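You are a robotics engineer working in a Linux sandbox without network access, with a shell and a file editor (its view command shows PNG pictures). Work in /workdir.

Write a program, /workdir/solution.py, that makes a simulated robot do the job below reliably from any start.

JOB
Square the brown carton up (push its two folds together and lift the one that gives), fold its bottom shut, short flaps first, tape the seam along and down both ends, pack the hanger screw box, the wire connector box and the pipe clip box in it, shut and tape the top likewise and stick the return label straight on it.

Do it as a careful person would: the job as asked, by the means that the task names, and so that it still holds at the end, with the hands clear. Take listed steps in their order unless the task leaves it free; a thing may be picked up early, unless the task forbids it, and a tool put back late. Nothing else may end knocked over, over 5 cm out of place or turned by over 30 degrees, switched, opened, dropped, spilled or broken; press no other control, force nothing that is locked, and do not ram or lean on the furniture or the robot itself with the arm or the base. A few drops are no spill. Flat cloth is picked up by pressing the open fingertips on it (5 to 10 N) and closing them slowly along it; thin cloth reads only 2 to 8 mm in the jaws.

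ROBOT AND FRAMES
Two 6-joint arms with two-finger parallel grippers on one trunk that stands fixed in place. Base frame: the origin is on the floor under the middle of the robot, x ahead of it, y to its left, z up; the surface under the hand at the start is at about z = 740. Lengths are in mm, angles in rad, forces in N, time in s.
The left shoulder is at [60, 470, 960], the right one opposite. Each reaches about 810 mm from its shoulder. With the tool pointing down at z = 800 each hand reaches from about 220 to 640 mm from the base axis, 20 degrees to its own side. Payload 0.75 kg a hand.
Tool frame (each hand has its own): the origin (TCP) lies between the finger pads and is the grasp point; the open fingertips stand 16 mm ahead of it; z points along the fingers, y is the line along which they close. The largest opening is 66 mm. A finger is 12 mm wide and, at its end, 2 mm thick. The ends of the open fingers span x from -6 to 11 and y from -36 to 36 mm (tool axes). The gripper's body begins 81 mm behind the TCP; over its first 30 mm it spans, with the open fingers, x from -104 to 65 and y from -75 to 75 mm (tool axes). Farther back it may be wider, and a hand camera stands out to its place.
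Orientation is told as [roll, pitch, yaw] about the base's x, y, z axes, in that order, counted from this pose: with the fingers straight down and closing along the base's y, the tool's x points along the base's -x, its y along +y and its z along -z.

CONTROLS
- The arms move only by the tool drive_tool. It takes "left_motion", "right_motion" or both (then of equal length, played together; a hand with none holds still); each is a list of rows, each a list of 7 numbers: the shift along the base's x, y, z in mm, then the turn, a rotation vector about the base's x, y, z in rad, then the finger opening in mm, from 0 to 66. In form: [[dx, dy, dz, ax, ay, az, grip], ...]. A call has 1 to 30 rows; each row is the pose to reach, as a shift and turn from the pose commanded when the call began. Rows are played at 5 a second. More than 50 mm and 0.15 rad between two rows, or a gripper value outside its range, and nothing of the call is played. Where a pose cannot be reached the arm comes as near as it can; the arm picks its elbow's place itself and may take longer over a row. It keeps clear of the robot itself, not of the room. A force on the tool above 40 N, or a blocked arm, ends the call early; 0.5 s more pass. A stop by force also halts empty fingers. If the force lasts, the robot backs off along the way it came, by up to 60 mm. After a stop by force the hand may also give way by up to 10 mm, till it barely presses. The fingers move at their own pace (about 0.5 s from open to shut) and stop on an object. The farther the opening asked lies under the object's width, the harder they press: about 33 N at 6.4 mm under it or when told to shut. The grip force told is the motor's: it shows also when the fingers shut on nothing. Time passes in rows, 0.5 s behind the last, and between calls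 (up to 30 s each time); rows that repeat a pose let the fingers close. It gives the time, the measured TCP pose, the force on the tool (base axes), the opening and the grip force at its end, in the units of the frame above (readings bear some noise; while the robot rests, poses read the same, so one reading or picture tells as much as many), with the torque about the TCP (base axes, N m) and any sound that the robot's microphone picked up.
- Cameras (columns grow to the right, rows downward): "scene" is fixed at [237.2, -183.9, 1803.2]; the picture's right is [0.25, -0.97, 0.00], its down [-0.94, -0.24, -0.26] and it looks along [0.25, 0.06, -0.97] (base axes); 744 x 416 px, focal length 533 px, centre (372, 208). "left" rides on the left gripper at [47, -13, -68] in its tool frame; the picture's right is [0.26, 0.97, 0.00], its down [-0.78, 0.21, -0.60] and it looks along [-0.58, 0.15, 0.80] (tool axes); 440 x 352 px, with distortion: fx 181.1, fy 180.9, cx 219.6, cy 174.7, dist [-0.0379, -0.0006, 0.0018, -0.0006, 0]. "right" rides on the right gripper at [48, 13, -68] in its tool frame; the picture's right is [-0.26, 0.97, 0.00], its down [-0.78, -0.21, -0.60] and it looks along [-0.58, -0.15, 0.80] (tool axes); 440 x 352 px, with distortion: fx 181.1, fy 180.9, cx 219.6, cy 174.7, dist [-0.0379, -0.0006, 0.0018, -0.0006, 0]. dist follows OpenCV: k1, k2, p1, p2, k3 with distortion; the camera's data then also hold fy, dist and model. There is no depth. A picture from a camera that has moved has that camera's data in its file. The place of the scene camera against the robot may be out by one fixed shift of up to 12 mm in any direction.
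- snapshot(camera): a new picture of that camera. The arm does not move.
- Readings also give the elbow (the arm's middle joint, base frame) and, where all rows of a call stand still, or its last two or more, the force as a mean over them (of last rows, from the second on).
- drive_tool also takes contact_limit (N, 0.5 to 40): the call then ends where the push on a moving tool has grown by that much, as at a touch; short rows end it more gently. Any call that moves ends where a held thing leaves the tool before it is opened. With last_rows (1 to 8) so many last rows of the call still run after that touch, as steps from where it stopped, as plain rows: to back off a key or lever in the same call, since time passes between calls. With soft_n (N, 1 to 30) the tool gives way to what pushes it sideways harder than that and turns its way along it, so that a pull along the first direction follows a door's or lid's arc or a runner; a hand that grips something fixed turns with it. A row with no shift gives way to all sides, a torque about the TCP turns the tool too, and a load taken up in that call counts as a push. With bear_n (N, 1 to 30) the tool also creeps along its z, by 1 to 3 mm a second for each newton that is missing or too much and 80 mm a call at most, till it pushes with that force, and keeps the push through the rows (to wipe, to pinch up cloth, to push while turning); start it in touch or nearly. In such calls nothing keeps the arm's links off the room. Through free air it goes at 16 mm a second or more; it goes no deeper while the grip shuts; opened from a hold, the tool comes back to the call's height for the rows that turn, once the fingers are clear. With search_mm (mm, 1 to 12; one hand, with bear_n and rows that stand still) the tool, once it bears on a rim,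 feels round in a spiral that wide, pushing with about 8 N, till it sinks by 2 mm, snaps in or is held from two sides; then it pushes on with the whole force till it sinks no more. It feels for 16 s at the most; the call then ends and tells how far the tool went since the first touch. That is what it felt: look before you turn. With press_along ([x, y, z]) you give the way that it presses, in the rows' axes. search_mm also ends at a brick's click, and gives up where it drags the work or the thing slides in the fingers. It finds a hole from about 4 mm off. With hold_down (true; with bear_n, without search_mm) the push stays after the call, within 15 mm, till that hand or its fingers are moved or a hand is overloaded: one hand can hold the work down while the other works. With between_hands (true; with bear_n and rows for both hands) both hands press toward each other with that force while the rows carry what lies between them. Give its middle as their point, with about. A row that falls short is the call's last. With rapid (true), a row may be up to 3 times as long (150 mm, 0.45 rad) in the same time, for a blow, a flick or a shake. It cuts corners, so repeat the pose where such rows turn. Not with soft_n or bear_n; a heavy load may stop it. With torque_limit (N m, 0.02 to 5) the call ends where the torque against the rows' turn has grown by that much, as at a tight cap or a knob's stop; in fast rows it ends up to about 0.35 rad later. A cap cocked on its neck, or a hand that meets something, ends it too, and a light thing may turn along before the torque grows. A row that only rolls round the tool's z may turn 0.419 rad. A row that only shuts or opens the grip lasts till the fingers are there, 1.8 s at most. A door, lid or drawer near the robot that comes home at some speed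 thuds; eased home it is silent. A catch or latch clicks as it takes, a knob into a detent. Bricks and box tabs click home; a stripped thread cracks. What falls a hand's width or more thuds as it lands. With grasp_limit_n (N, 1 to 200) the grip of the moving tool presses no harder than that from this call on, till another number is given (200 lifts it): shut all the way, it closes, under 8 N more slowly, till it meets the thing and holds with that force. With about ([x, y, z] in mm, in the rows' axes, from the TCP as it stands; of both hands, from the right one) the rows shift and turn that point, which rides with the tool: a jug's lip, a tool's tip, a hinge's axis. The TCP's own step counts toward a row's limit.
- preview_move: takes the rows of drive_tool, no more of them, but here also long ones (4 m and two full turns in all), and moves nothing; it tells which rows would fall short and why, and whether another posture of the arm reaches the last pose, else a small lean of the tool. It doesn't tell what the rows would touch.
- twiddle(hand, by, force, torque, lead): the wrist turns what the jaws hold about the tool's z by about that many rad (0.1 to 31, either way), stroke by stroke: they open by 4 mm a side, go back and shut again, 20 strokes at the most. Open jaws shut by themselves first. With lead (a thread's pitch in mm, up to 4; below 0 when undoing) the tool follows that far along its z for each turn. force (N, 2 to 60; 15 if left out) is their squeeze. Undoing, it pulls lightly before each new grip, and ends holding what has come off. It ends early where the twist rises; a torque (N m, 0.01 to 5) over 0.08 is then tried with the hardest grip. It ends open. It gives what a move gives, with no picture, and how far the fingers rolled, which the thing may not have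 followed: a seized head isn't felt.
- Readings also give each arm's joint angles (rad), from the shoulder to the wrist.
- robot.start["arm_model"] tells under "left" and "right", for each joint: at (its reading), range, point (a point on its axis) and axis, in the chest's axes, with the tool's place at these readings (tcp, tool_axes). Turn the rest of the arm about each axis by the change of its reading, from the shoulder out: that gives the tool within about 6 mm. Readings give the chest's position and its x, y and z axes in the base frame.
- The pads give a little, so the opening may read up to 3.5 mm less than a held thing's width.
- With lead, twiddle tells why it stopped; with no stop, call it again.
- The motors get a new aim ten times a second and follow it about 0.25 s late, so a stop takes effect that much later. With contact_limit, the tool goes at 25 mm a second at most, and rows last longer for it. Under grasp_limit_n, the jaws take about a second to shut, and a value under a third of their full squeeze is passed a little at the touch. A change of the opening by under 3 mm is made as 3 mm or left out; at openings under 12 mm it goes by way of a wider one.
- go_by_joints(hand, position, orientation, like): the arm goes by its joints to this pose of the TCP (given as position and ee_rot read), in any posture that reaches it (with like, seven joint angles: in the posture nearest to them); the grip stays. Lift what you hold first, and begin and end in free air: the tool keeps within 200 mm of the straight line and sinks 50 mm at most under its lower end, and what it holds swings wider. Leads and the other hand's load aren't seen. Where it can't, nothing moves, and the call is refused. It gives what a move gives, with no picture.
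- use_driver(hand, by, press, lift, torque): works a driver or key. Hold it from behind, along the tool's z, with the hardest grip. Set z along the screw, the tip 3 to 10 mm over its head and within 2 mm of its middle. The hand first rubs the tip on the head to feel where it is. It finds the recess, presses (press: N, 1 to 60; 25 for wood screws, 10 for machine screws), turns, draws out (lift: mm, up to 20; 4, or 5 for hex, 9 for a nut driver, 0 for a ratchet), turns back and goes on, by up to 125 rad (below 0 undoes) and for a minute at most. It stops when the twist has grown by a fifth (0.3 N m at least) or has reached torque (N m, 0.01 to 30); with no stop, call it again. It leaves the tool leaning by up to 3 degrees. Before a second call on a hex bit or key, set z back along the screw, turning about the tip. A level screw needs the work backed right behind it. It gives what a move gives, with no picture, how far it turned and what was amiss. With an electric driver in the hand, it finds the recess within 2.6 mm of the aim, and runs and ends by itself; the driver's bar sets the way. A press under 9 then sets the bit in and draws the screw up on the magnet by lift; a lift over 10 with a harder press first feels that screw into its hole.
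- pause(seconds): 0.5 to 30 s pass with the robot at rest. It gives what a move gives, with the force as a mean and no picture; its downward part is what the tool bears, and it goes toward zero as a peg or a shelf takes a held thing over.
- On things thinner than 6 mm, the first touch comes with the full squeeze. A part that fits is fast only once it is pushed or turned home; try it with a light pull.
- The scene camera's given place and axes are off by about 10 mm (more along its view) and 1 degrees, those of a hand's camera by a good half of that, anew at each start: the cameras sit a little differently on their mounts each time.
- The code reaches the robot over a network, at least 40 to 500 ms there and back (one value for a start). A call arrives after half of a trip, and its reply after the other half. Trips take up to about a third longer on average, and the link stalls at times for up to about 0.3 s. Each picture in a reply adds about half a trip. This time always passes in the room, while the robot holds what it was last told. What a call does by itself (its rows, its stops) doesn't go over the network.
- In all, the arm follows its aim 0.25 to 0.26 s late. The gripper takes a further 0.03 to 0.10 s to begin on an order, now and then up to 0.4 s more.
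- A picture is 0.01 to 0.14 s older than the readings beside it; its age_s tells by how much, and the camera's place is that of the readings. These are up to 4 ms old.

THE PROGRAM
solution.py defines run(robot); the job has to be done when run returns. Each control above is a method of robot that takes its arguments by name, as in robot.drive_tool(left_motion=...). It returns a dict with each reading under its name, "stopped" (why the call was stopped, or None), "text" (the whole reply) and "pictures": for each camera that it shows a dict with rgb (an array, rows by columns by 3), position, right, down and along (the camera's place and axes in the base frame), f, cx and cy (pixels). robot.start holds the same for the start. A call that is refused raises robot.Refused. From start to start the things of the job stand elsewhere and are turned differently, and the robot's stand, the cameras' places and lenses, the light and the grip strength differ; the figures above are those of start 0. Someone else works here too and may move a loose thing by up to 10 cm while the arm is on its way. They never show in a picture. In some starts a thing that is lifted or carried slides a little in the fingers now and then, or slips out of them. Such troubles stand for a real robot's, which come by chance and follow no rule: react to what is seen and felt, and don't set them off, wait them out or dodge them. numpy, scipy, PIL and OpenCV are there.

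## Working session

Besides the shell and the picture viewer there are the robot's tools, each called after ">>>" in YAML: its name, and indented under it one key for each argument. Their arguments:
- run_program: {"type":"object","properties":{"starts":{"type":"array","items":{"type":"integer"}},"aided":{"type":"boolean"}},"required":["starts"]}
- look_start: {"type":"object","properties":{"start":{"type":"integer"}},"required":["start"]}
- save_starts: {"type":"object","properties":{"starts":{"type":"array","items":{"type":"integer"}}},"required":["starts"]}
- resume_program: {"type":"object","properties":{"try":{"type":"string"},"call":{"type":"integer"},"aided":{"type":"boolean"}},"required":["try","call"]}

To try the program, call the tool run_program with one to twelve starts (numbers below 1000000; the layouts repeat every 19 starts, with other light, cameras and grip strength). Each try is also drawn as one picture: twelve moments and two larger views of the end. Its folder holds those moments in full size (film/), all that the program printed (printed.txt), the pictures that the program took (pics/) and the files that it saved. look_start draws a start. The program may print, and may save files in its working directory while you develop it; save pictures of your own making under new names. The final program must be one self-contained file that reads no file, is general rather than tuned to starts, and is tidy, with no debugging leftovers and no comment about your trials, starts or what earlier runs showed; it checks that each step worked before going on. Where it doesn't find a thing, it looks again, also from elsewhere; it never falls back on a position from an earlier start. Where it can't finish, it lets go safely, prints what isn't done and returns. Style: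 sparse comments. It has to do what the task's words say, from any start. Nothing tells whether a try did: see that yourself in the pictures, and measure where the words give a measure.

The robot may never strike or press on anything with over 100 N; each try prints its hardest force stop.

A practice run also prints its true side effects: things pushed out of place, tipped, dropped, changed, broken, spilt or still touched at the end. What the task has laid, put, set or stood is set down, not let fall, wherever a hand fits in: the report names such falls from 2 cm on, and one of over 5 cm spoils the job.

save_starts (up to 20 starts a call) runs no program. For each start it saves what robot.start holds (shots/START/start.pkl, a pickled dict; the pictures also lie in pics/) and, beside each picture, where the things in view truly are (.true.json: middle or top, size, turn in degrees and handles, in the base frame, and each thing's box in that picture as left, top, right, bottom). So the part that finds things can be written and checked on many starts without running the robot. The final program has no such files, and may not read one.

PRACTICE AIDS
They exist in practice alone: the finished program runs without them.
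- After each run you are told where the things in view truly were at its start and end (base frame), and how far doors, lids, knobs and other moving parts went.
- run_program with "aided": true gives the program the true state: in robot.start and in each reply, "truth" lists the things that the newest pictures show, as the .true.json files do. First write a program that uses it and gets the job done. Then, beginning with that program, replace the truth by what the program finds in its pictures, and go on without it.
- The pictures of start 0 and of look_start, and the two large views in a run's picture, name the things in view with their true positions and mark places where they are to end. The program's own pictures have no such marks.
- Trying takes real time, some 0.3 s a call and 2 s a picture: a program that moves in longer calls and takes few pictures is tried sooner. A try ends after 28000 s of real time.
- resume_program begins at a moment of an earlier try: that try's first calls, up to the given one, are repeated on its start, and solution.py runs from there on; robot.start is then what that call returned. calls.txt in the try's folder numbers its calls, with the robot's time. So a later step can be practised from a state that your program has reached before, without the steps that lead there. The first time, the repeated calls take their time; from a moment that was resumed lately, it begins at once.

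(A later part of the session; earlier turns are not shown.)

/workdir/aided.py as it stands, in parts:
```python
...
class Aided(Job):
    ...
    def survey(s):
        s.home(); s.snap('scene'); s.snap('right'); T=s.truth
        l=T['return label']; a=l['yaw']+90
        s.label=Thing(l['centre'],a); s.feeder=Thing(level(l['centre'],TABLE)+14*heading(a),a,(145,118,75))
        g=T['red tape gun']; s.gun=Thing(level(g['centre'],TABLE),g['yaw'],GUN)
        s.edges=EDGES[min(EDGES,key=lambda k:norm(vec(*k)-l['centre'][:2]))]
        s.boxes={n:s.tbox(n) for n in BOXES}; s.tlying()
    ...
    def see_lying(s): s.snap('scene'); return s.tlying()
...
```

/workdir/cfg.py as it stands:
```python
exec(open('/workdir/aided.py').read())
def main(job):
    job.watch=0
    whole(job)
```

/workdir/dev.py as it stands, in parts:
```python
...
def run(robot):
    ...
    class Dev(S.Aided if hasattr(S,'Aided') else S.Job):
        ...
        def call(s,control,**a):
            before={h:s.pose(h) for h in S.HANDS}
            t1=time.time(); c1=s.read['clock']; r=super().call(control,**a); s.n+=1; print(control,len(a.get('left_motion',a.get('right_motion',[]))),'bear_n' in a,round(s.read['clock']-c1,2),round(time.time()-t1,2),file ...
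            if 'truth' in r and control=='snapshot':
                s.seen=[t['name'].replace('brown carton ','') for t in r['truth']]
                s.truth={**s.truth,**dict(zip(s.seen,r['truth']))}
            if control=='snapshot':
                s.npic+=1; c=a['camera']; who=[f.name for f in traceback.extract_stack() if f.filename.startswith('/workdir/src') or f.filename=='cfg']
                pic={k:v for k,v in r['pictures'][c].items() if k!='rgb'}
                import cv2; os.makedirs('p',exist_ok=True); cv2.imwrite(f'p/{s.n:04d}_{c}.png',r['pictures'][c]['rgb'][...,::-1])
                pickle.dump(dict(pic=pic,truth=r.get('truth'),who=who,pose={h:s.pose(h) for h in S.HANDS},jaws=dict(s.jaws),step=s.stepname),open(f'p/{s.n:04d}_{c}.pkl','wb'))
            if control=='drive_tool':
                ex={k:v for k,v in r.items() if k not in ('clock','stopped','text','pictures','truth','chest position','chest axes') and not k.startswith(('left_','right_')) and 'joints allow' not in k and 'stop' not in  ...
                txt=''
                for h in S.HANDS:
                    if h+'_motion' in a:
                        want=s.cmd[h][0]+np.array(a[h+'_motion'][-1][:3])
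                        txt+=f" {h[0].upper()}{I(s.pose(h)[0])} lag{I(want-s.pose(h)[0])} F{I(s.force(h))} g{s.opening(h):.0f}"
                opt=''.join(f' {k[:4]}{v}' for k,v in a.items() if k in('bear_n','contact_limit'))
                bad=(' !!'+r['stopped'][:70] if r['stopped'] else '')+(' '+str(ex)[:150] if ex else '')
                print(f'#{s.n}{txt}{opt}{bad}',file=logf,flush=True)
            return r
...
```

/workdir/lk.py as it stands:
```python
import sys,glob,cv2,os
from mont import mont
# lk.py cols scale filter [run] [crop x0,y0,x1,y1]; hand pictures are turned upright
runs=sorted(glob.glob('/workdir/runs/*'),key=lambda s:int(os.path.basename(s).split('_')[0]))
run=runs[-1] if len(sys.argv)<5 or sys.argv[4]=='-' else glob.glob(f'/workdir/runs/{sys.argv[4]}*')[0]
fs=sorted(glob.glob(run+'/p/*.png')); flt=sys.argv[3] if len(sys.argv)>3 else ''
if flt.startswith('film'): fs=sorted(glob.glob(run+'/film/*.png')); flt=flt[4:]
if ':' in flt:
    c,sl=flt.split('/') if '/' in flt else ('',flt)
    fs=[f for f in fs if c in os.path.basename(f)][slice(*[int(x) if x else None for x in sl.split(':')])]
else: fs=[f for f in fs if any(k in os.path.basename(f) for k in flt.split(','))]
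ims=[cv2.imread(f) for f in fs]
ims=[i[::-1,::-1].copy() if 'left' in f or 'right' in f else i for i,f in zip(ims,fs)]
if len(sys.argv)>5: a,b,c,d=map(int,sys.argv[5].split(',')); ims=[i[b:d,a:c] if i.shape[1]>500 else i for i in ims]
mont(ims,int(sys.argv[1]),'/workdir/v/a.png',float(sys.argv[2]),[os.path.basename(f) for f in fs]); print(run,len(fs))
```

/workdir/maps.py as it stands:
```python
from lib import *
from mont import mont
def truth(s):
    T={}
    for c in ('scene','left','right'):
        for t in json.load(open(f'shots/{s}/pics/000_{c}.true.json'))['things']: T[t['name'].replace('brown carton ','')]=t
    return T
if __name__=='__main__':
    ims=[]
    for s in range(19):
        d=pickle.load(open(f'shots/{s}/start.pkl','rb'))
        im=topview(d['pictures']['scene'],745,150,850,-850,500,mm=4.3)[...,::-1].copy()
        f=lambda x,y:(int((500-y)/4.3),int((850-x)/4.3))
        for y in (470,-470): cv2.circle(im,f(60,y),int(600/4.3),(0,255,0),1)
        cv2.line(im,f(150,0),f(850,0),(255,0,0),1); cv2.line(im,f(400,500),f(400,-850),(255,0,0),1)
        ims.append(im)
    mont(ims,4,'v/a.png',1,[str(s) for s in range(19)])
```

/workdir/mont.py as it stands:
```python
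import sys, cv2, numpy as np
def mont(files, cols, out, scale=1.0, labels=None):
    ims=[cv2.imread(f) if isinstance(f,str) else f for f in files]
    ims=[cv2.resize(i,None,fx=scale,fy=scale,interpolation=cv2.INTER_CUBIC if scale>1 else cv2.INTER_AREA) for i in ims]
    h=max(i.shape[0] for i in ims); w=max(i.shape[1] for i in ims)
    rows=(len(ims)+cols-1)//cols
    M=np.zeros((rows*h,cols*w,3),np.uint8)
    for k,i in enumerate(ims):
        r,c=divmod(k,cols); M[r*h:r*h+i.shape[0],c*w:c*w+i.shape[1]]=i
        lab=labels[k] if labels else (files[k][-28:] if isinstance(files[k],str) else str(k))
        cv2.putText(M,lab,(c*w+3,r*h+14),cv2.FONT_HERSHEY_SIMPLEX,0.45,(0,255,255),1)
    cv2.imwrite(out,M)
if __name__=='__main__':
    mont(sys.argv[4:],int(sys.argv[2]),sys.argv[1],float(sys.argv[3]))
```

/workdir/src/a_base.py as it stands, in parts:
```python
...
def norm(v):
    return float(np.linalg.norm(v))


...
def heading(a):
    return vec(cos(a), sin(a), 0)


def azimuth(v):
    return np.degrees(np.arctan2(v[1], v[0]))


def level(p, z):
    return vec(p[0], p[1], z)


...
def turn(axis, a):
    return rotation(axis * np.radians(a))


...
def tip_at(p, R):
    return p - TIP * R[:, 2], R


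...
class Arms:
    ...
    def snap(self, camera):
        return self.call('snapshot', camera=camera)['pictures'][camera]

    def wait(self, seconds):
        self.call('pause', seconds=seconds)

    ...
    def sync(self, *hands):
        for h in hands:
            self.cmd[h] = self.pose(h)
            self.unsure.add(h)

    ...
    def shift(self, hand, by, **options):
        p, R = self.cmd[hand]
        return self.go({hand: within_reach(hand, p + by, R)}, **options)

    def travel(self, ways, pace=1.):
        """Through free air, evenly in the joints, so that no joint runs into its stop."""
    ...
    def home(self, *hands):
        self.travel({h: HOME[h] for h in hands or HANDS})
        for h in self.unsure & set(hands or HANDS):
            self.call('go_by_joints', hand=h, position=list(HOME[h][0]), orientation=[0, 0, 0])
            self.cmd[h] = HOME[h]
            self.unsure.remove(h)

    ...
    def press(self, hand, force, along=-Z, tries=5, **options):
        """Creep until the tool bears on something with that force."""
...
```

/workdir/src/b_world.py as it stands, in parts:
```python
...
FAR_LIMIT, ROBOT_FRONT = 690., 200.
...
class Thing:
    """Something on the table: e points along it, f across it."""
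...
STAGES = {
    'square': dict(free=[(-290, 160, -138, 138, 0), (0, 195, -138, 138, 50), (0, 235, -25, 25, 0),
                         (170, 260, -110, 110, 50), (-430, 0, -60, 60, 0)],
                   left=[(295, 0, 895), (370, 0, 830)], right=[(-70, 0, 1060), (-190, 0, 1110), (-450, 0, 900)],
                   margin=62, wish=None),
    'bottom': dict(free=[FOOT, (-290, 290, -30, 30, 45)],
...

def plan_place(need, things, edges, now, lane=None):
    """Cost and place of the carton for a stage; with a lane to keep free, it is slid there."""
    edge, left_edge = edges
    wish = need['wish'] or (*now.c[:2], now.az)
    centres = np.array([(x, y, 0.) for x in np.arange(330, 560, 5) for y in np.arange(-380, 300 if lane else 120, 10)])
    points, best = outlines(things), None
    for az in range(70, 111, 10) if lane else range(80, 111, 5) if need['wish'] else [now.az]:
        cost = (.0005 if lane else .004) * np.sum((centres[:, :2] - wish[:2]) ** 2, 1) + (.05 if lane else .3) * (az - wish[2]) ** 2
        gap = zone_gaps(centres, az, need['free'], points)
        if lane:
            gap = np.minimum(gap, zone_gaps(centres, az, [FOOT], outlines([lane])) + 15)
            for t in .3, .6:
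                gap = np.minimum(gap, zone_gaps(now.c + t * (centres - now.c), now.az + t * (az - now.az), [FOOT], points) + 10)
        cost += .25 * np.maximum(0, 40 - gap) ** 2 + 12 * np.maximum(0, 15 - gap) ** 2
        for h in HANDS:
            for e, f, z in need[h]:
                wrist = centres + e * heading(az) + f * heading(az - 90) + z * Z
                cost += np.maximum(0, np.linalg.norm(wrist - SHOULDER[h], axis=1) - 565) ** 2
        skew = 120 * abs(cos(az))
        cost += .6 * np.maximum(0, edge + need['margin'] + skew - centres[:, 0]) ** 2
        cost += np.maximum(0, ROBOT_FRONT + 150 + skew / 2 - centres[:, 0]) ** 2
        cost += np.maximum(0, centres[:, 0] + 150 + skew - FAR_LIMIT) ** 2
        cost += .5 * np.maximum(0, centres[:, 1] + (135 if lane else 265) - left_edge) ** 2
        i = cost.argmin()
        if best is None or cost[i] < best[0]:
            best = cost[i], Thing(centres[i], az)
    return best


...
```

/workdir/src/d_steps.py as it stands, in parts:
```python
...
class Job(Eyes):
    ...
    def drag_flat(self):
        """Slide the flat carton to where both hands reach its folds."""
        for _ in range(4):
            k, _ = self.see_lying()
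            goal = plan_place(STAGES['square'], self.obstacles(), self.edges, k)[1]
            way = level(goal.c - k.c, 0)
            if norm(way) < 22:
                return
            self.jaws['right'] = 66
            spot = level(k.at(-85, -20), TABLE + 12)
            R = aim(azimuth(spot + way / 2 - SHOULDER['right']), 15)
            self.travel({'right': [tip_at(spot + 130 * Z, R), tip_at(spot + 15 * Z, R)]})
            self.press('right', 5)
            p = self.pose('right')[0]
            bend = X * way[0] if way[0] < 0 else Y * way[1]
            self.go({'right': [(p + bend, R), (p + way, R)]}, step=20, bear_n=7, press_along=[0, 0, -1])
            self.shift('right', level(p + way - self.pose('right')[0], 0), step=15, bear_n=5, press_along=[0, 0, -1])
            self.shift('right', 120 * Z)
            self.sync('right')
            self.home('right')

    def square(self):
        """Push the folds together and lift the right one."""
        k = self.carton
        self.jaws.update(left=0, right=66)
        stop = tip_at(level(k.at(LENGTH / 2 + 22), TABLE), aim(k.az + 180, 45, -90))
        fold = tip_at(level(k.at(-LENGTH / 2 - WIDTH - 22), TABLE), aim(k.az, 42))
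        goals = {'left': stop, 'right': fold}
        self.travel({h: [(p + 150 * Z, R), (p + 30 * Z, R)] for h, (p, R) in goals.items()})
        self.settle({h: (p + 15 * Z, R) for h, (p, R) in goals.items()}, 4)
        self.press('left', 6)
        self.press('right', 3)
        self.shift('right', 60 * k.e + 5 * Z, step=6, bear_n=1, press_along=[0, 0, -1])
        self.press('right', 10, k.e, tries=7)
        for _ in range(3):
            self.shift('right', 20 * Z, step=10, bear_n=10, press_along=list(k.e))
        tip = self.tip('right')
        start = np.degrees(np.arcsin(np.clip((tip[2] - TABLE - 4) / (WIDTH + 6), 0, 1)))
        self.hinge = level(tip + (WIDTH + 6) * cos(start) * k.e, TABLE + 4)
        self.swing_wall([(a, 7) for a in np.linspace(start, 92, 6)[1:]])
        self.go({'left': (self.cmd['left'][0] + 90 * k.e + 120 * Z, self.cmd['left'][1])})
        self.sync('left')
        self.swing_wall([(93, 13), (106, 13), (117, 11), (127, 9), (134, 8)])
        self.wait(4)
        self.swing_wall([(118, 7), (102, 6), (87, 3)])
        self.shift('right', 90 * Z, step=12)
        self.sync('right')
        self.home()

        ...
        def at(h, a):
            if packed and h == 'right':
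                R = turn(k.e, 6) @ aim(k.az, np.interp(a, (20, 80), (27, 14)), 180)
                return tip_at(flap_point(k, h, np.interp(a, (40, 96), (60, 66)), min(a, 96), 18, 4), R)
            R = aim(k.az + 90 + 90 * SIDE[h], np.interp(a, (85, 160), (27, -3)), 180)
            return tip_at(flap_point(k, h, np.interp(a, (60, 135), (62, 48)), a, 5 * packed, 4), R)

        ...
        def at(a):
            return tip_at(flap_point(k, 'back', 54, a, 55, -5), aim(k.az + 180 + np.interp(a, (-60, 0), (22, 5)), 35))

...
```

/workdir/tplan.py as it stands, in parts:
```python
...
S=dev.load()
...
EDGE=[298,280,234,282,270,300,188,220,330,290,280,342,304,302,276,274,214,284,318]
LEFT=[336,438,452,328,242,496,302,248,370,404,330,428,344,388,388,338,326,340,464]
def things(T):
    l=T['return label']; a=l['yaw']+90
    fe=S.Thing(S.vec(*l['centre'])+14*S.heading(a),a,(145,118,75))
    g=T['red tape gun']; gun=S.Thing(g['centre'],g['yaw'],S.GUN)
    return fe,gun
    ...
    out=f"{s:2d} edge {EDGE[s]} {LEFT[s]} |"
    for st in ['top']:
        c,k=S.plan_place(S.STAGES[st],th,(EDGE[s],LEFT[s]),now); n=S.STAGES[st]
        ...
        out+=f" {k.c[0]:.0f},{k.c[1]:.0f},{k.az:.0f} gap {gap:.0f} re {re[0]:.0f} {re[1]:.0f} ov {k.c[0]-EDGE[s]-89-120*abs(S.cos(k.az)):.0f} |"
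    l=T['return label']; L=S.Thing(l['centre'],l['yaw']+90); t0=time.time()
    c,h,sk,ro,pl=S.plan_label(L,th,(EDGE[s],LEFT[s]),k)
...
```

```bash
cd /workdir && grep -o "out of reach.*" runs/097_start1/calls.txt | cut -c1-600; tail -3 runs/097_start1/calls.txt | cut -c1-900; grep '^#' runs/097_start1/log.txt | sed -n '30,60p' | cut -c1-150; python3 lk.py 2 1 '' 097_start3
```

```text
52 88.7 s go_by_joints
53 88.9 s snapshot
54 93.3 s drive_tool
#34 L(289,470,1094) lag(1,0,-4) F(2,-0,-4) g66
#36 R(411,-236,788) lag(1,-0,-6) F(2,2,4) g66
#37 R(412,-236,771) lag(0,-0,11) F(-3,-1,12) g66 bear5
#38 R(412,-236,771) lag(0,-0,0) F(-2,-0,8) g66 bear5
#39 R(333,-227,772) lag(-12,8,-0) F(-3,-10,19) g66 bear7
#40 R(316,-210,772) lag(-8,-2,0) F(7,3,6) g66 bear5
#41 R(306,-217,880) lag(2,5,12) F(0,0,-7) g66
#42 R(295,-464,1092) lag(-5,-6,-2) F(1,0,-6) g66
#45 R(323,-214,782) lag(-1,3,1) F(2,2,4) g66
#46 R(322,-214,772) lag(-1,3,11) F(1,1,2) g66 bear5
#47 R(323,-213,772) lag(-1,3,0) F(-3,-3,19) g66 bear5
#48 R(308,-239,771) lag(-1,-7,0) F(5,9,4) g66 bear7
#49 R(307,-244,772) lag(-2,-9,-0) F(6,10,7) g66 bear5
#50 R(300,-259,877) lag(5,7,14) F(-0,-0,-7) g66
#51 R(294,-462,1093) lag(-4,-8,-3) F(-0,1,-5) g66
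#54 L(405,-25,784) lag(2,-0,-2) F(1,-2,4) g0 R(258,-477,841) lag(-13,4,-59) F(2,-3,4) g66 {'right hand out of reach, approached as far as the arm can'
/workdir/runs/097_start3 2
```

View /workdir/v/a.png

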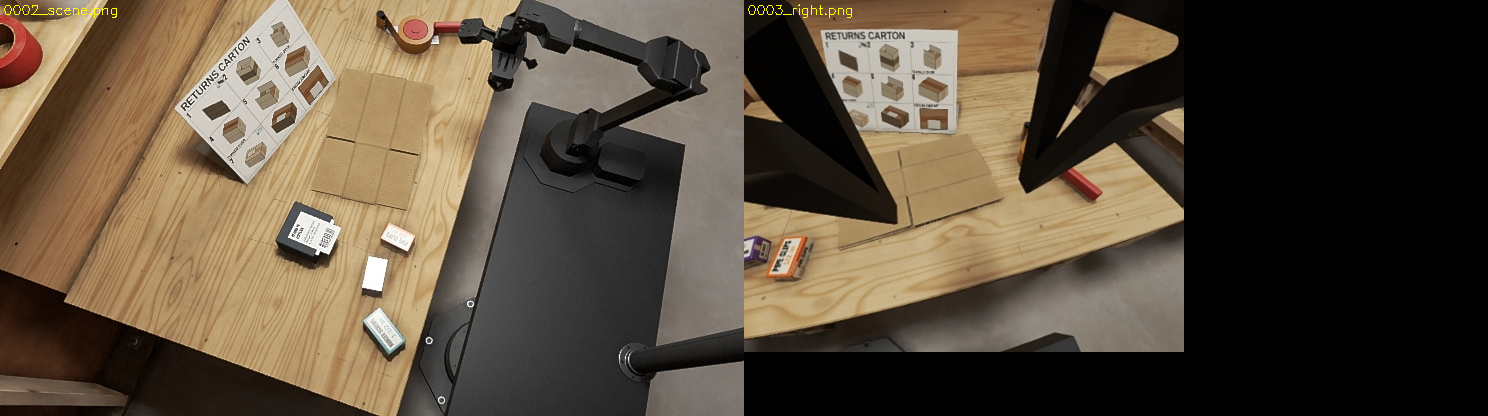

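```bash
cd /workdir && python3 - <<'E'
s=open('src/d_steps.py').read()
old=s[s.index("            way = level(goal.c - k.c, 0)\n"):s.index("    def square(self):")]
new='''            if norm(level(goal.c - k.c, 0)) < 22 and abs(goal.az - k.az) < 7:
                return
            self.jaws['right'] = 66
            spot, end = level(k.at(-85, -20), TABLE + 12), level(goal.at(-85, -20), TABLE + 12)
            way, swing = end - spot, goal.az - k.az
            R = aim(azimuth(spot + way / 2 - SHOULDER['right']) - swing / 2, 15)
            self.travel({'right': [tip_at(spot + 130 * Z, R), tip_at(spot + 15 * Z, R)]})
            self.press('right', 5)
            tip = self.tip('right')
            bend = X * way[0] if way[0] < 0 else Y * way[1]
            self.go({'right': [tip_at(tip + bend, turn(Z, swing / 2) @ R), tip_at(tip + way, turn(Z, swing) @ R)]},
                    step=20, swing=.06, bear_n=7, press_along=[0, 0, -1])
            self.shift('right', level(tip + way - self.tip('right'), 0), step=15, bear_n=5, press_along=[0, 0, -1])
            self.shift('right', 120 * Z)
            self.sync('right')
            self.home('right')
        self.see_lying()

'''
s=s.replace(old,new)
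open('src/d_steps.py','w').write(s)
s=open('src/b_world.py').read()
s=s.replace("margin=62, wish=None)","margin=62, wish=(390, -170, 90))")
s=s.replace("    wish = need['wish'] or (*now.c[:2], now.az)\n","    wish = need['wish']\n")
s=s.replace("range(80, 111, 5) if need['wish'] else [now.az]:","range(80, 111, 5):")
s=s.replace('''                cost += np.maximum(0, np.linalg.norm(wrist - SHOULDER[h], axis=1) - 565) ** 2
''','''                cost += np.maximum(0, np.linalg.norm(wrist - SHOULDER[h], axis=1) - 565) ** 2
                cost += (z < 920) * np.maximum(0, ROBOT_FRONT + 100 - wrist[:, 0]) ** 2
''')
s=s.replace("def plan_place(need, things, edges, now, lane=None):","def plan_place(need, things, edges, now=None, lane=None):")
open('src/b_world.py','w').write(s)
s=open('aided.py').read()
s=s.replace("s.snap('right'); T=s.truth\n","s.snap('right')\n        if 'red tape gun' not in s.truth: s.travel({'right':(vec(330,-660,1060),DOWN)}); s.snap('right'); s.home()\n        T=s.truth\n")
open('aided.py','w').write(s)
s=open('tplan.py').read()
s=s.replace("for st in ['top']:","for st in S.STAGES:").replace("    l=T['return label']; L=S.Thing","    print(out); continue\n    l=T['return label']; L=S.Thing")
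open('tplan.py','w').write(s)
E
python3 tplan.py
```

```text
 0 edge 298 336 | 380,-120,90 gap 39 re 440 437 ov -7 | 405,-60,90 gap 62 re 563 542 ov 18 | 410,10,95 gap 46 re 569 577 ov 13 |
 1 edge 280 438 | 370,-120,90 gap 43 re 433 430 ov 1 | 395,-60,90 gap 62 re 555 534 ov 26 | 395,0,100 gap 80 re 570 568 ov 5 |
 2 edge 234 452 | 360,-140,100 gap 31 re 410 419 ov 16 | 370,-60,90 gap 40 re 537 517 ov 47 | 375,0,100 gap 39 re 560 554 ov 31 |
 3 edge 282 328 | 375,-120,90 gap 40 re 436 433 ov 4 | 395,-60,90 gap 68 re 555 534 ov 24 | 395,0,100 gap 45 re 570 568 ov 3 |
 4 edge 270 242 | 355,-130,95 gap 38 re 413 417 ov -14 | 390,-60,90 gap 40 re 551 531 ov 31 | 385,-10,100 gap 45 re 573 554 ov 5 |
 5 edge 300 496 | 380,-120,90 gap 44 re 440 437 ov -9 | 410,-50,90 gap 62 re 561 551 ov 21 | 410,10,95 gap 62 re 569 577 ov 11 |
 6 edge 188 302 | 330,70,80 gap 7 re 360 546 ov 32 | 360,40,80 gap 21 re 515 564 ov 62 | 355,30,105 gap 16 re 526 571 ov 47 |
 7 edge 220 248 | 345,-30,85 gap 15 re 378 474 ov 26 | 355,-60,90 gap 40 re 526 507 ov 46 | 365,-10,105 gap 22 re 565 549 ov 25 |
 8 edge 330 370 | 345,-270,90 gap 12 re 532 384 ov -74 | 365,-60,90 gap 12 re 533 513 ov -54 | 360,-30,100 gap 10 re 578 523 ov -80 |
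 9 edge 290 404 | 355,-140,95 gap 22 re 420 410 ov -34 | 390,-80,90 gap 22 re 563 519 ov 11 | 395,0,100 gap 18 re 570 568 ov -5 |
10 edge 280 330 | 350,-150,95 gap 25 re 425 400 ov -29 | 385,-60,90 gap 26 re 548 527 ov 16 | 390,0,100 gap 18 re 568 564 ov 0 |
11 edge 342 428 | 405,-70,90 gap 34 re 428 488 ov -26 | 430,-40,90 gap 59 re 571 572 ov -1 | 420,10,95 gap 71 re 575 584 ov -21 |
12 edge 304 344 | 355,-170,90 gap 18 re 459 387 ov -38 | 405,-60,90 gap 16 re 563 542 ov 12 | 400,0,95 gap 14 re 571 563 ov -3 |
13 edge 302 388 | 370,-130,95 gap 35 re 423 428 ov -31 | 405,-60,90 gap 33 re 563 542 ov 14 | 410,10,95 gap 31 re 569 577 ov 9 |
14 edge 276 388 | 330,-180,95 gap -10 re 437 367 ov -45 | 355,-150,90 gap 13 re 584 455 ov -10 | 340,-40,105 gap 11 re 580 510 ov -56 |
15 edge 274 338 | 380,-150,90 gap 40 re 461 418 ov 17 | 395,-60,90 gap 80 re 555 534 ov 32 | 395,0,100 gap 61 re 570 568 ov 11 |
16 edge 214 326 | 330,-170,95 gap 1 re 429 373 ov 17 | 345,-60,90 gap 26 re 519 500 ov 42 | 340,-30,105 gap 15 re 571 517 ov 6 |
17 edge 284 340 | 345,-140,90 gap 28 re 430 399 ov -28 | 390,-60,90 gap 32 re 551 531 ov 17 | 390,0,100 gap 16 re 568 564 ov -4 |
18 edge 318 464 | 380,-120,90 gap 44 re 440 437 ov -27 | 425,-40,90 gap 46 re 568 568 ov 18 | 415,10,95 gap 57 re 572 580 ov -2 |
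```

```bash
cd /workdir && python3 - <<'E'
s=open('src/b_world.py').read()
s=s.replace("margin=62, wish=(390, -170, 90))","margin=62, wish=None)")
s=s.replace("    wish = need['wish']\n","    wish = need['wish'] or (*now.c[:2], 90)\n")
s=s.replace("cost += (z < 920) * np.maximum(0, ROBOT_FRONT + 100 - wrist[:, 0]) ** 2","cost += (z < 920) * np.maximum(0, ROBOT_FRONT + 100 + f / 2 - wrist[:, 0]) ** 2")
s=s.replace("def plan_place(need, things, edges, now=None, lane=None):","def plan_place(need, things, edges, now, lane=None):")
s=s.replace("range(80, 111, 5):","range(80, 111, 5) if need['wish'] else range(75, 126, 5):")
open('src/b_world.py','w').write(s)
E
python3 tplan.py; cat > tdraw.py <<'E'
import dev,numpy as np,cv2,sys
from tplan import *
from mont import mont
ims=[]
for s in map(int,sys.argv[1].split(',')):
    T=truth(s)
    if 'red tape gun' not in T: T['red tape gun']=dict(centre=[500,-650,770],yaw=10)
    th=things(T); t=T['inside']; now=S.Thing(S.vec(*t['top'])+45*S.heading(t['yaw']+90),t['yaw']+180)
    im=np.full((300,650,3),255,np.uint8); P=lambda p:(int((450-p[1])/2),int((750-p[0])/2))
    def rect(k,e0,e1,f0,f1,c): cv2.polylines(im,[np.array([P(k.at(e,f)) for e,f in((e0,f0),(e1,f0),(e1,f1),(e0,f1))])],True,c,1)
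    for k in th: rect(k,-k.size[0]/2,k.size[0]/2,-k.size[1]/2,k.size[1]/2,(0,0,0))
    cv2.line(im,P((EDGE[s],450)),P((EDGE[s],-850)),(0,0,0))
    rect(now,-290,120,-135,135,(150,150,150))
    st=sys.argv[2]; k=S.plan_place(S.STAGES[st],th,(EDGE[s],LEFT[s]),now)[1]
    for z in S.STAGES[st]['free']: rect(k,*z[:4],(255,0,0) if z[4] else (0,0,255))
    ims.append(im)
mont(ims,3,'v/a.png',1,sys.argv[1].split(','))
E
python3 tdraw.py 6,7,8,12,14,16 square
```

```text
 0 edge 298 336 | 385,-130,90 gap 34 re 450 434 ov -2 | 405,-60,90 gap 62 re 563 542 ov 18 | 405,10,90 gap 62 re 564 565 ov 18 |
 1 edge 280 438 | 385,-130,90 gap 35 re 450 434 ov 16 | 395,-60,90 gap 62 re 555 534 ov 26 | 390,0,90 gap 64 re 564 548 ov 21 |
 2 edge 234 452 | 360,-140,100 gap 31 re 410 419 ov 16 | 370,-60,90 gap 40 re 537 517 ov 47 | 370,0,95 gap 43 re 555 542 ov 37 |
 3 edge 282 328 | 380,-130,90 gap 35 re 447 430 ov 9 | 395,-60,90 gap 68 re 555 534 ov 24 | 390,0,90 gap 73 re 564 548 ov 19 |
 4 edge 270 242 | 350,-140,90 gap 32 re 433 402 ov -9 | 390,-60,90 gap 40 re 551 531 ov 31 | 380,-10,90 gap 50 re 567 534 ov 21 |
 5 edge 300 496 | 395,-120,95 gap 40 re 433 453 ov -4 | 410,-50,90 gap 62 re 561 551 ov 21 | 405,10,90 gap 66 re 564 565 ov 16 |
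 6 edge 188 302 | 330,70,80 gap 7 re 360 546 ov 32 | 360,40,80 gap 21 re 515 564 ov 62 | 355,40,95 gap 16 re 514 562 ov 68 |
 7 edge 220 248 | 340,-90,85 gap 15 re 410 426 ov 21 | 355,-60,90 gap 40 re 526 507 ov 46 | 355,-20,95 gap 36 re 565 518 ov 36 |
 8 edge 330 370 | 345,-270,90 gap 12 re 532 384 ov -74 | 365,-60,90 gap 12 re 533 513 ov -54 | 365,0,90 gap 12 re 551 531 ov -54 |
 9 edge 290 404 | 370,-150,100 gap 21 re 424 420 ov -30 | 390,-80,90 gap 22 re 563 519 ov 11 | 385,0,90 gap 23 re 561 544 ov 6 |
10 edge 280 330 | 355,-160,95 gap 20 re 436 398 ov -24 | 385,-60,90 gap 26 re 548 527 ov 16 | 380,0,90 gap 31 re 559 541 ov 11 |
11 edge 342 428 | 405,-70,90 gap 34 re 428 488 ov -26 | 430,-40,90 gap 59 re 571 572 ov -1 | 420,10,90 gap 69 re 573 576 ov -11 |
12 edge 304 344 | 355,-200,90 gap 18 re 482 370 ov -38 | 405,-60,90 gap 16 re 563 542 ov 12 | 400,10,90 gap 22 re 561 562 ov 7 |
13 edge 302 388 | 370,-130,95 gap 35 re 423 428 ov -31 | 405,-60,90 gap 33 re 563 542 ov 14 | 405,10,90 gap 33 re 564 565 ov 14 |
14 edge 276 388 | 330,-180,95 gap -10 re 437 367 ov -45 | 355,-150,90 gap 13 re 584 455 ov -10 | 335,-40,95 gap 8 re 573 491 ov -40 |
15 edge 274 338 | 385,-170,85 gap 34 re 497 406 ov 12 | 395,-60,90 gap 80 re 555 534 ov 32 | 390,0,90 gap 85 re 564 548 ov 27 |
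16 edge 214 326 | 330,-170,95 gap 1 re 429 373 ov 17 | 345,-60,90 gap 26 re 519 500 ov 42 | 350,-20,95 gap 16 re 563 515 ov 37 |
17 edge 284 340 | 350,-150,90 gap 23 re 440 396 ov -23 | 390,-60,90 gap 32 re 551 531 ov 17 | 385,0,90 gap 36 re 561 544 ov 12 |
18 edge 318 464 | 395,-120,95 gap 40 re 433 453 ov -22 | 425,-40,90 gap 46 re 568 568 ov 18 | 415,10,90 gap 56 re 570 572 ov 8 |
```

View /workdir/v/a.png

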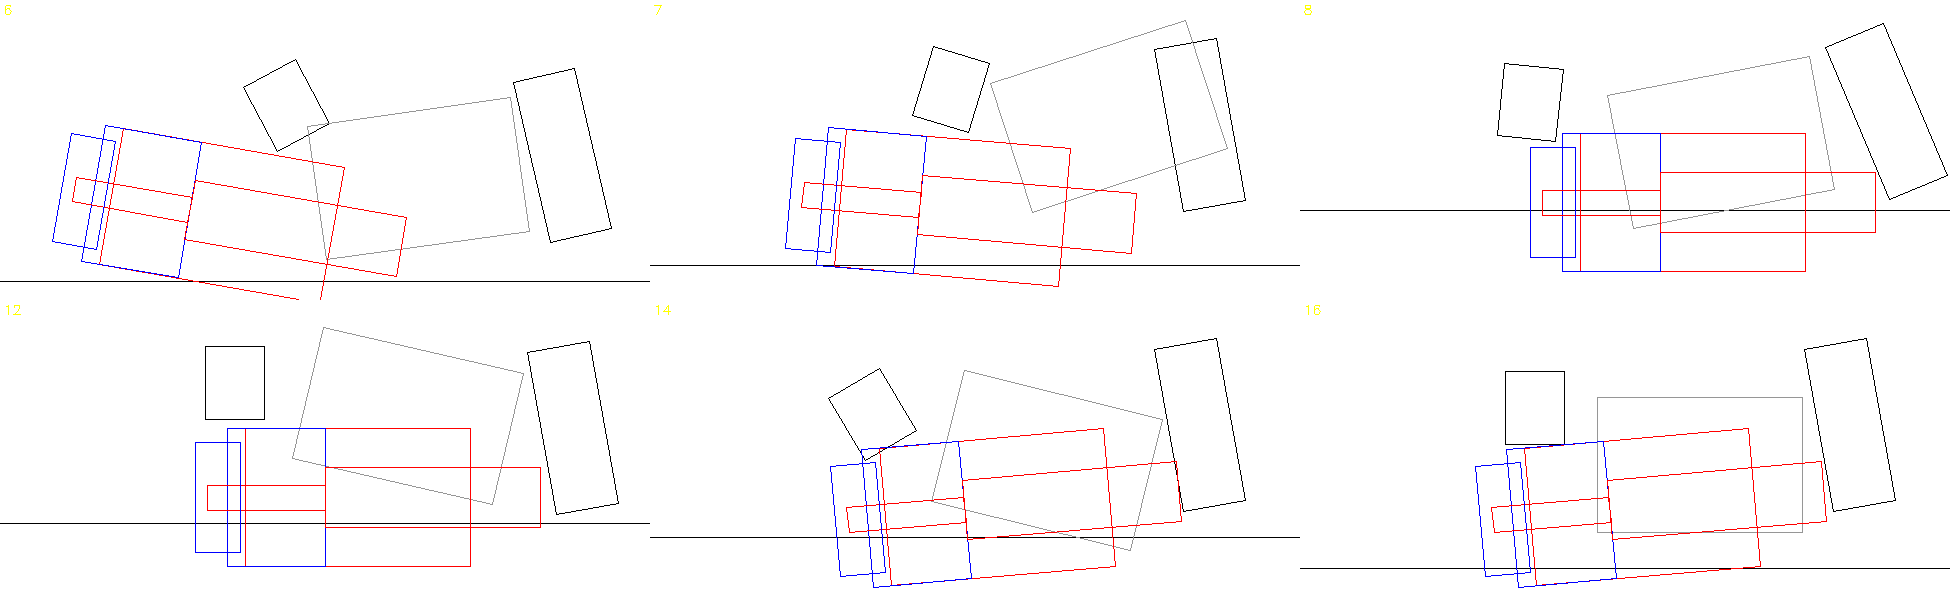

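```bash
cd /workdir && python3 - <<'E'
s=open('aided.py').read()
a=s.index("        s.home(); s.snap('scene')"); b=s.index("        l=T['return label']")
s=s[:a]+'''        s.home(); s.snap('scene'); s.snap('left')
        s.travel({'right':(vec(340,-640,1040),aim(0,12))}); s.snap('right'); s.jaws.update(left=0,right=0)
        for l,r in (((400,70,860),(400,-190,860)),((450,-40,900),(390,-330,820))):
            s.travel({'left':tip_at(vec(*l),aim(-90,65)),'right':tip_at(vec(*r),aim(90,65))}); s.wait(.5); s.snap('scene')
        s.snap('left'); s.snap('right'); s.jaws.update(left=66,right=66); s.home()
        T=s.truth
'''+s[b:]
s=s.replace("s.truth={**s.truth,**dict(zip(s.seen,r['truth']))}","")
open('aided.py','w').write(s)
E
```

```text
(no output)
```

>>> run_program:
  starts: [1,3]
  aided: true

```text
start 1: the program ran to its end; ended at 175 s after 97 calls; force stops 2, the hardest at 43 N; side effects: rt carton back is still touched; picture: runs/098_start1/film.png
truly, at the start (base frame, mm): hanger screw box middle [340.0, 88.0, 760.0], turned 122.0 degrees; brown carton inside top [413.0, -145.0, 828.0], turned -105.0 degrees; wire connector box middle [513.0, 234.0, 760.0], turned -6.0 degrees; pipe clip box middle [499.0, 110.0, 758.0], turned -128.0 degrees; return label middle [615.0, 89.0, 815.0], turned -76.0 degrees; brown carton front bottom flap middle [365.0, -132.0, 742.0], turned to 0.0 degrees (shut 90.0, open 0.0); brown carton left bottom flap middle [378.0, -99.0, 749.0], turned to 0.0 degrees (shut 90.0, open 0.0); brown carton back bottom flap middle [322.0, -296.0, 752.0], turned to 0.0 degrees (shut 90.0, open 0.0); brown carton left wall middle [465.0, -122.0, 749.0], turned to 2.0 degrees (shut 90.0, open 0.0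); brown carton back wall middle [413.0, -320.0, 752.0], turned to 178.0 degrees (shut 90.0, open 0.0); label feeder middle [640.0, 95.0, 777.0], turned -76.0 degrees; brown carton left top flap middle [552.0, -145.0, 749.0], turned to 0.0 degrees (shut 90.0, open 0.0); brown carton front top flap middle [547.0, -180.0, 742.0], turned to 0.0 degrees (shut 90.0, open 0.0); brown carton back top flap middle [504.0, -344.0, 752.0], turned to 0.0 degrees (shut 90.0, open 0.0)
truly, at the end (base frame, mm): brown carton middle [367.0, -12.0, 742.0], turned -96.0 degrees; hanger screw box middle [349.0, 341.0, 760.0], turned 178.0 degrees; wire connector box middle [513.0, 234.0, 760.0], turned -6.0 degrees; pipe clip box middle [468.0, 340.0, 758.0], turned 0.0 degrees; return label middle [615.0, 89.0, 815.0], turned -76.0 degrees; brown carton left wall middle [378.0, 89.0, 827.0], turned to 75.7 degrees (shut 90.0, open 0.0); brown carton back wall middle [362.0, -53.0, 910.0], turned to 104.3 degrees (shut 90.0, open 0.0); brown carton right wall middle [351.0, -153.0, 826.0], turned to 75.7 degrees (shut 90.0, open 0.0); brown carton left top flap middle [467.0, 79.0, 827.0], turned to 0.0 degrees (shut 90.0, open 0.0); brown carton left bottom flap middle [289.0, 98.0, 827.0], turned to 0.0 degrees (shut 90.0, open 0.0); brown carton back top flap middle [456.0, -63.0, 910.0], turned to 0.0 degrees (shut 90.0, open 0.0); brown carton back bottom flap middle [269.0, -43.0, 910.0], turned to 0.1 degrees (shut 90.0, open 0.0); brown carton right top flap middle [441.0, -163.0, 826.0], turned to 0.8 degrees (shut 90.0, open 0.0); brown carton right bottom flap middle [262.0, -144.0, 825.0], turned to -0.0 degrees (shut 90.0, open 0.0); brown carton front top flap middle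 [460.0, -22.0, 742.0], turned to 0.9 degrees (shut 90.0, open 0.0); brown carton front bottom flap middle [274.0, -1.0, 743.0], turned to 1.2 degrees (shut 90.0, open 0.0)
truly, parts that move: brown carton front bottom flap turns from 90 (shut) to 0 (open) degrees: 0 at the start, 0 to 1.8 on the way, 1.2 at the end; brown carton left bottom flap turns from 90 (shut) to 0 (open) degrees: 0 at the start, 0 to 0 on the way, 0 at the end; brown carton back bottom flap turns from 90 (shut) to 0 (open) degrees: 0 at the start, 0 to 0.2 on the way, 0.1 at the end; brown carton left wall turns from 90 (shut) to 0 (open) degrees: 2 at the start, 2 to 135 on the way, 75.7 at the end; brown carton back wall turns from 90 (shut) to 0 (open) degrees: 178 at the start, 45 to 178 on the way, 104.3 at the end; brown carton left top flap turns from 90 (shut) to 0 (open) degrees: 0 at the start, 0 to 0 on the way, 0 at the end; brown carton front top flap turns from 90 (shut) to 0 (open) degrees: 0 at the start, 0 to 1.4 on the way, 0.9 at the end; brown carton back top flap turns from 90 (shut) to 0 (open) degrees: 0 at the start, 0 to 0 on the way, 0 at the end

start 3: the program ran to its end; ended at 359 s after 193 calls; force stops 1, the hardest at 40 N; side effects: none; picture: runs/098_start3/film.png
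truly, at the start (base frame, mm): hanger screw box middle [370.0, 111.0, 760.0], turned -33.0 degrees; brown carton inside top [516.0, -328.0, 828.0], turned -84.0 degrees; wire connector box middle [438.0, -18.0, 760.0], turned 97.0 degrees; pipe clip box middle [412.0, -131.0, 758.0], turned -9.0 degrees; return label middle [615.0, -61.0, 815.0], turned -94.0 degrees; brown carton left bottom flap middle [467.0, -297.0, 749.0], turned to 0.0 degrees (shut 90.0, open 0.0); brown carton front bottom flap middle [467.0, -333.0, 742.0], turned to 0.0 degrees (shut 90.0, open 0.0); brown carton back bottom flap middle [484.0, -502.0, 752.0], turned to 0.0 degrees (shut 90.0, open 0.0); brown carton left wall middle [557.0, -288.0, 749.0], turned to 2.0 degrees (shut 90.0, open 0.0); label feeder middle [641.0, -63.0, 777.0], turned -94.0 degrees; brown carton back wall middle [578.0, -492.0, 752.0], turned to 178.0 degrees (shut 90.0, open 0.0); brown carton left top flap middle [646.0, -279.0, 749.0], turned to 0.0 degrees (shut 90.0, open 0.0); brown carton front top flap middle [654.0, -314.0, 742.0], turned to 0.0 degrees (shut 90.0, open 0.0); brown carton back top flap middle [671.0, -483.0, 752.0], turned to 0.0 degrees (shut 90.0, open 0.0)
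truly, at the end (base frame, mm): brown carton middle [408.0, -261.0, 742.0], turned -92.0 degrees; hanger screw box middle [470.0, 289.0, 760.0], turned 1.0 degrees; brown carton inside top [363.0, -260.0, 828.0], turned -92.0 degrees; wire connector box middle [346.0, 288.0, 760.0], turned -179.0 degrees; pipe clip box middle [589.0, 286.0, 758.0], turned 180.0 degrees; return label middle [615.0, -61.0, 815.0], turned -94.0 degrees; brown carton back bottom flap middle [311.0, -371.0, 872.0], turned to 0.4 degrees (shut 90.0, open 0.0); brown carton left bottom flap middle [320.0, -193.0, 809.0], turned to 0.0 degrees (shut 90.0, open 0.0); brown carton back wall middle [404.0, -374.0, 873.0], turned to 131.6 degrees (shut 90.0, open 0.0); brown carton left wall middle [410.0, -196.0, 809.0], turned to 48.4 degrees (shut 90.0, open 0.0); brown carton front bottom flap middle [314.0, -258.0, 742.0], turned to 0.2 degrees (shut 90.0, open 0.0); brown carton back top flap middle [498.0, -377.0, 872.0], turned to 0.2 degrees (shut 90.0, open 0.0); brown carton left top flap middle [500.0, -199.0, 809.0], turned to 0.0 degrees (shut 90.0, open 0.0); brown carton front top flap middle [502.0, -264.0, 742.0], turned to 0.2 degrees (shut 90.0, open 0.0)
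truly, parts that move: brown carton left bottom flap turns from 90 (shut) to 0 (open) degrees: 0 at the start, 0 to 0 on the way, 0 at the end; brown carton front bottom flap turns from 90 (shut) to 0 (open) degrees: 0 at the start, 0 to 0.5 on the way, 0.2 at the end; brown carton back bottom flap turns from 90 (shut) to 0 (open) degrees: 0 at the start, 0 to 0.4 on the way, 0.4 at the end; brown carton left wall turns from 90 (shut) to 0 (open) degrees: 2 at the start, 2 to 135 on the way, 48.4 at the end; brown carton back wall turns from 90 (shut) to 0 (open) degrees: 178 at the start, 45 to 178 on the way, 131.6 at the end; brown carton left top flap turns from 90 (shut) to 0 (open) degrees: 0 at the start, 0 to 0 on the way, 0 at the end; brown carton front top flap turns from 90 (shut) to 0 (open) degrees: 0 at the start, 0 to 0.5 on the way, 0.2 at the end; brown carton back top flap turns from 90 (shut) to 0 (open) degrees: 0 at the start, 0 to 0.2 on the way, 0.2 at the end
```

```bash
cd /workdir && cat > lgs.sh <<'E'
#!/bin/bash
# lgs.sh n [from]: logs of the last n run folders
for r in $(ls -d /workdir/runs/* | sort -V | tail -${1:-1}); do echo $r; sed -n "/${2:-.}/,\$p" $r/log.txt | grep -v '^#' | grep -v '^ *\(File "\(cfg\|<str\|/workdir/dev\)\|[~^]\{3,\}\|try: S\)' | cut -c1-190; grep '^#.*\(!!\|{\)' $r/log.txt | grep -v "'heard'\|'pressing'" | cut -c1-180 | head -12; done
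E
chmod +x lgs.sh; ./lgs.sh 2
```

```text
/workdir/runs/098_start1
== survey @call 0 pics 0 clock 0 real 0
  lying (456,-157,744) 75.0 [2.0, 2.0]
== clear_table @call 14 pics 7 clock 22 real 21
== drag_flat @call 45 pics 9 clock 75 real 76
  lying (456,-157,744) 75.0 [2.0]
  lying (392,-32,744) 90.0 [2.0]
  lying (366,-30,744) 88.0 [2.0]
== square @call 64 pics 12 clock 110 real 113
== stand_up @call 95 pics 12 clock 170 real 179
  lying (368,-12,744) 84.0 []
base {'left': 240, 'right': 120}
ast):
  File "/workdir/src/d_steps.py", line 244, in stand_up
    self.carry(hold, Thing(level(goal.c, ON_FLAPS), goal.az), 90)
  File "/workdir/src/d_steps.py", line 214, in carry
    self.travel({h: [grasp(h, base[h], hold.c + 150 * Z, hold.az, 0, 60), grasp(h, base[h], hold.c + 30 * Z, hold.az, 0, 35)]
                 for h in HANDS})
  File "/workdir/src/a_base.py", line 223, in travel
    raise Failed('an arm was stopped on its way')
sol.Failed: an arm was stopped on its way

== end @call 97 pics 13 clock 175 real 184
#87 R(387,-24,881) lag(-13,2,-9) F(-4,-5,-0) g66 bear8 !!stopped in row 2 (right hand): the force on the tool passed its limit 
#97 L(377,63,922) lag(0,15,-63) F(7,-5,-3) g0 R(339,-273,858) lag(2,2,2) F(3,0,-8) g0 !!stopped in row 19 (left hand): the force on the tool passed its limit 
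/workdir/runs/098_start3
== survey @call 0 pics 0 clock 0 real 0
  lying (561,-323,744) 96.0 [2.0, 2.0]
== clear_table @call 14 pics 7 clock 26 real 25
== drag_flat @call 78 pics 11 clock 150 real 144
  lying (561,-323,744) 96.0 [2.0]
  lying (389,-263,744) 96.0 [2.0, 2.0]
== square @call 88 pics 13 clock 169 real 165
== stand_up @call 120 pics 13 clock 237 real 239
  lying (402,-248,744) 91.0 [91.5, 91.5]
base {'left': 240, 'right': 120}
span 118.3 [array([57.5, 12.8,  4.4]), array([-60.2,   2.4,  -1.4])]
goal [395. -60. 875.] 90 False
== shut @call 138 pics 14 clock 273 real 275
  standing (363,-261,875) 88.0 {'left': 0.0, 'front': 0.2} 828.0 [57.0]
   deep (363,-260,875) 88.0 {'left': 0.0, 'front': 0.4} 828.0 [48.5]
== long @call 163 pics 16 clock 316 real 308
  standing (363,-260,875) 88.0 {'left': 0.0, 'front': 0.4} 828.0 [48.4]
  standing (363,-260,875) 88.0 {'left': 0.0, 'front': 0.4} 828.0 [48.4]
  standing (363,-260,875) 88.0 {'left': 0.0, 'front': 0.4} 828.0 [48.4]
  standing (363,-260,875) 88.0 {'left': 0.0, 'front': 0.4} 828.0 [48.4]
  standing (363,-260,875) 88.0 {'left': 0.0, 'front': 0.4} 828.0 [48.4]
  standing (363,-260,875) 88.0 {'left': 0.0, 'front': 0.4} 828.0 [48.4]
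  standing (363,-260,875) 88.0 {'left': 0.0, 'front': 0.4} 828.0 [48.4]
  standing (363,-260,875) 88.0 {'left': 0.0, 'front': 0.4} 828.0 [48.4]
  standing (363,-260,875) 88.0 {'left': 0.0, 'front': 0.4} 828.0 [48.4]
  standing (363,-260,875) 88.0 {'left': 0.0, 'front': 0.4} 828.0 [48.4]
  standing (363,-260,875) 88.0 {'left': 0.0, 'front': 0.4} 828.0 [48.4]
Traceback (most recent call last):
  File "/workdir/src/d_steps.py", line 652, in shut
    self.fold_long(height)
  File "/workdir/src/d_steps.py", line 327, in fold_long
    self.swing_flap('back', angles['back'])
  File "/workdir/src/d_steps.py", line 315, in swing_flap
    raise Failed(f'the {flap} flap would not fold')
sol.Failed: the back flap would not fold

== end @call 193 pics 27 clock 359 real 346
#112 R(398,-257,881) lag(-13,6,-8) F(-1,-2,2) g66 bear8 !!stopped in row 2 (right hand): the force on the tool passed its limit 
#132 L(410,-183,846) lag(-10,77,8) F(-7,12,6) g0 R(405,-310,850) lag(-0,-76,4) F(-6,-1,3) g0 bear10 {'left hand out of reach, approached as far as the arm can': 'row 3 (row 3: join
#141 L(367,-94,983) lag(1,-9,8) F(-4,6,-0) g56 R(355,-420,990) lag(2,2,1) F(1,-1,3) g56 {'left hand out of reach, approached as far as the arm can': 'row 2 (row 2: the arm is stret
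#160 L(316,-52,876) lag(51,-86,155) F(5,-11,-4) g56 R(359,-363,892) lag(-0,-21,139) F(3,2,1) g56 {'left hand out of reach, approached as far as the arm can': 'row 1 (row 1: the arm
```

```bash
cd /workdir && sed -n '/== square/,/== shut/p' runs/098_start3/log.txt | cut -c1-260; python3 lk.py 4 .6 film 098_start3
```

```text
== square @call 88 pics 13 clock 169 real 165
#89 L(371,-111,790) lag(2,0,-9) F(3,-2,2) g0 R(422,-585,779) lag(-0,1,3) F(1,-1,4) g66
#90 L(370,-106,759) lag(4,-5,-2) F(-8,11,5) g0 R(422,-585,768) lag(0,1,2) F(1,-1,3) g66
#91 L(374,-111,766) lag(3,-5,-2) F(-9,11,5) g0 R(422,-584,766) lag(1,1,3) F(-2,-0,3) g66
#92 L(375,-112,753) lag(2,-3,12) F(-8,13,12) g0 bear6
#93 L(375,-113,753) lag(2,-3,0) F(-7,12,11) g0 bear6
#94 R(421,-583,760) lag(2,0,9) F(-4,2,8) g66 bear3
#95 R(421,-584,760) lag(2,0,0) F(-4,1,7) g66 bear3
#96 R(414,-538,760) lag(2,14,5) F(7,-10,-0) g66 bear1
#97 R(413,-536,760) lag(3,12,0) F(7,-13,-2) g66 bear10
#98 R(413,-535,760) lag(5,-0,0) F(7,-14,-1) g66 bear10
#99 R(413,-534,776) lag(4,-1,4) F(6,-12,-7) g66 bear10
#100 R(414,-532,796) lag(4,-1,4) F(8,-12,-6) g66 bear10
#101 R(414,-530,816) lag(3,-2,4) F(8,-11,-5) g66 bear10
#102 R(410,-503,854) lag(2,-5,3) F(7,-10,-2) g66 bear7
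#103 R(409,-473,886) lag(-1,-1,-1) F(7,-10,4) g66 bear7
#104 R(407,-437,911) lag(-2,-2,-1) F(4,-9,12) g66 bear7
#105 R(402,-387,927) lag(-2,-11,-3) F(3,-5,8) g65 bear7
#106 R(396,-345,929) lag(-0,-9,1) F(-4,-4,7) g66 bear7
#107 L(367,-26,856) lag(1,0,16) F(7,-11,-6) g0
#108 R(395,-334,928) lag(1,-17,2) F(-1,-0,9) g65 bear13
#109 R(392,-294,915) lag(-0,-19,8) F(-0,1,10) g66 bear13
#110 R(389,-272,897) lag(-1,-12,13) F(-0,-1,8) g66 bear11
#111 R(395,-263,884) lag(-8,1,6) F(-6,-10,21) g66 bear9
#112 R(398,-257,881) lag(-13,6,-8) F(-1,-2,2) g66 bear8 !!stopped in row 2 (right hand): the force on the tool passed its limit 
#114 R(390,-288,889) lag(-2,3,11) F(9,3,-3) g66 bear7
#115 R(395,-328,897) lag(-2,0,13) F(10,2,-3) g66 bear6
#116 R(397,-366,907) lag(0,-3,6) F(5,1,-4) g66 bear3
#117 R(397,-365,995) lag(0,-3,2) F(2,0,-5) g66
#118 L(316,488,1090) lag(-27,-18,-0) F(7,0,5) g0 R(296,-469,1099) lag(-6,-1,-9) F(7,1,3) g66
== stand_up @call 120 pics 13 clock 237 real 239
  lying (402,-248,744) 91.0 [91.5, 91.5]
base {'left': 240, 'right': 120}
#122 L(398,-66,849) lag(1,-5,10) F(-7,8,6) g0 R(403,-420,857) lag(2,-1,2) F(-4,2,4) g0
#123 L(396,-79,816) lag(3,-4,11) F(-7,8,4) g0 R(402,-410,820) lag(3,0,8) F(6,-3,-9) g0
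#124 L(399,-80,819) lag(3,-6,19) F(-5,6,-0) g0 R(404,-409,827) lag(4,0,9) F(6,-3,-8) g0
#125 L(398,-82,821) lag(4,-6,26) F(-2,2,-3) g0 R(404,-409,828) lag(5,-0,9) F(-3,1,-4) g0
#126 L(397,-83,822) lag(6,-5,32) F(0,1,-7) g0 R(404,-409,828) lag(5,-1,8) F(0,-1,-4) g0
#127 L(401,-104,844) lag(2,-4,10) F(-8,10,5) g0 R(405,-391,828) lag(4,1,8) F(7,-3,-8) g0
#128 L(422,-114,838) lag(-18,5,16) F(-9,19,6) g0 R(408,-382,828) lag(1,-8,8) F(5,-10,-9) g0 bear10
#129 L(411,-133,840) lag(-7,24,14) F(-10,15,6) g0 R(406,-362,829) lag(4,-29,7) F(6,-4,-9) g0 bear10
#130 L(416,-150,840) lag(-12,42,14) F(-10,16,8) g0 R(406,-344,830) lag(3,-46,6) F(5,-5,-9) g0 bear10
#131 L(413,-173,837) lag(-10,64,17) F(-10,16,7) g0 R(406,-322,831) lag(4,-68,5) F(6,-5,-8) g0 bear10
span 118.3 [array([57.5, 12.8,  4.4]), array([-60.2,   2.4,  -1.4])]
#132 L(410,-183,846) lag(-10,77,8) F(-7,12,6) g0 R(405,-310,850) lag(-0,-76,4) F(-6,-1,3) g0 bear10 {'left hand out of reach, approached as far as the arm can': 'row 3 (row 3: joint 2 at its end (1 is at the shoulder); short by 2.0 mm and 0.017 rad)'
goal [395. -60. 875.] 90 False
#133 R(403,-356,852) lag(1,-4,-2) F(-6,2,4) g0
#134 L(402,-137,830) lag(8,4,16) F(12,-14,-10) g0
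#135 L(404,-123,993) lag(-2,6,-3) F(10,-10,-6) g0 R(405,-376,1003) lag(-2,-0,9) F(0,0,-6) g0
#136 L(296,465,1117) lag(-6,5,-27) F(8,0,5) g0 R(292,-472,1086) lag(-2,2,4) F(1,-1,-3) g0
== shut @call 138 pics 14 clock 273 real 275
/workdir/runs/098_start3 12
```

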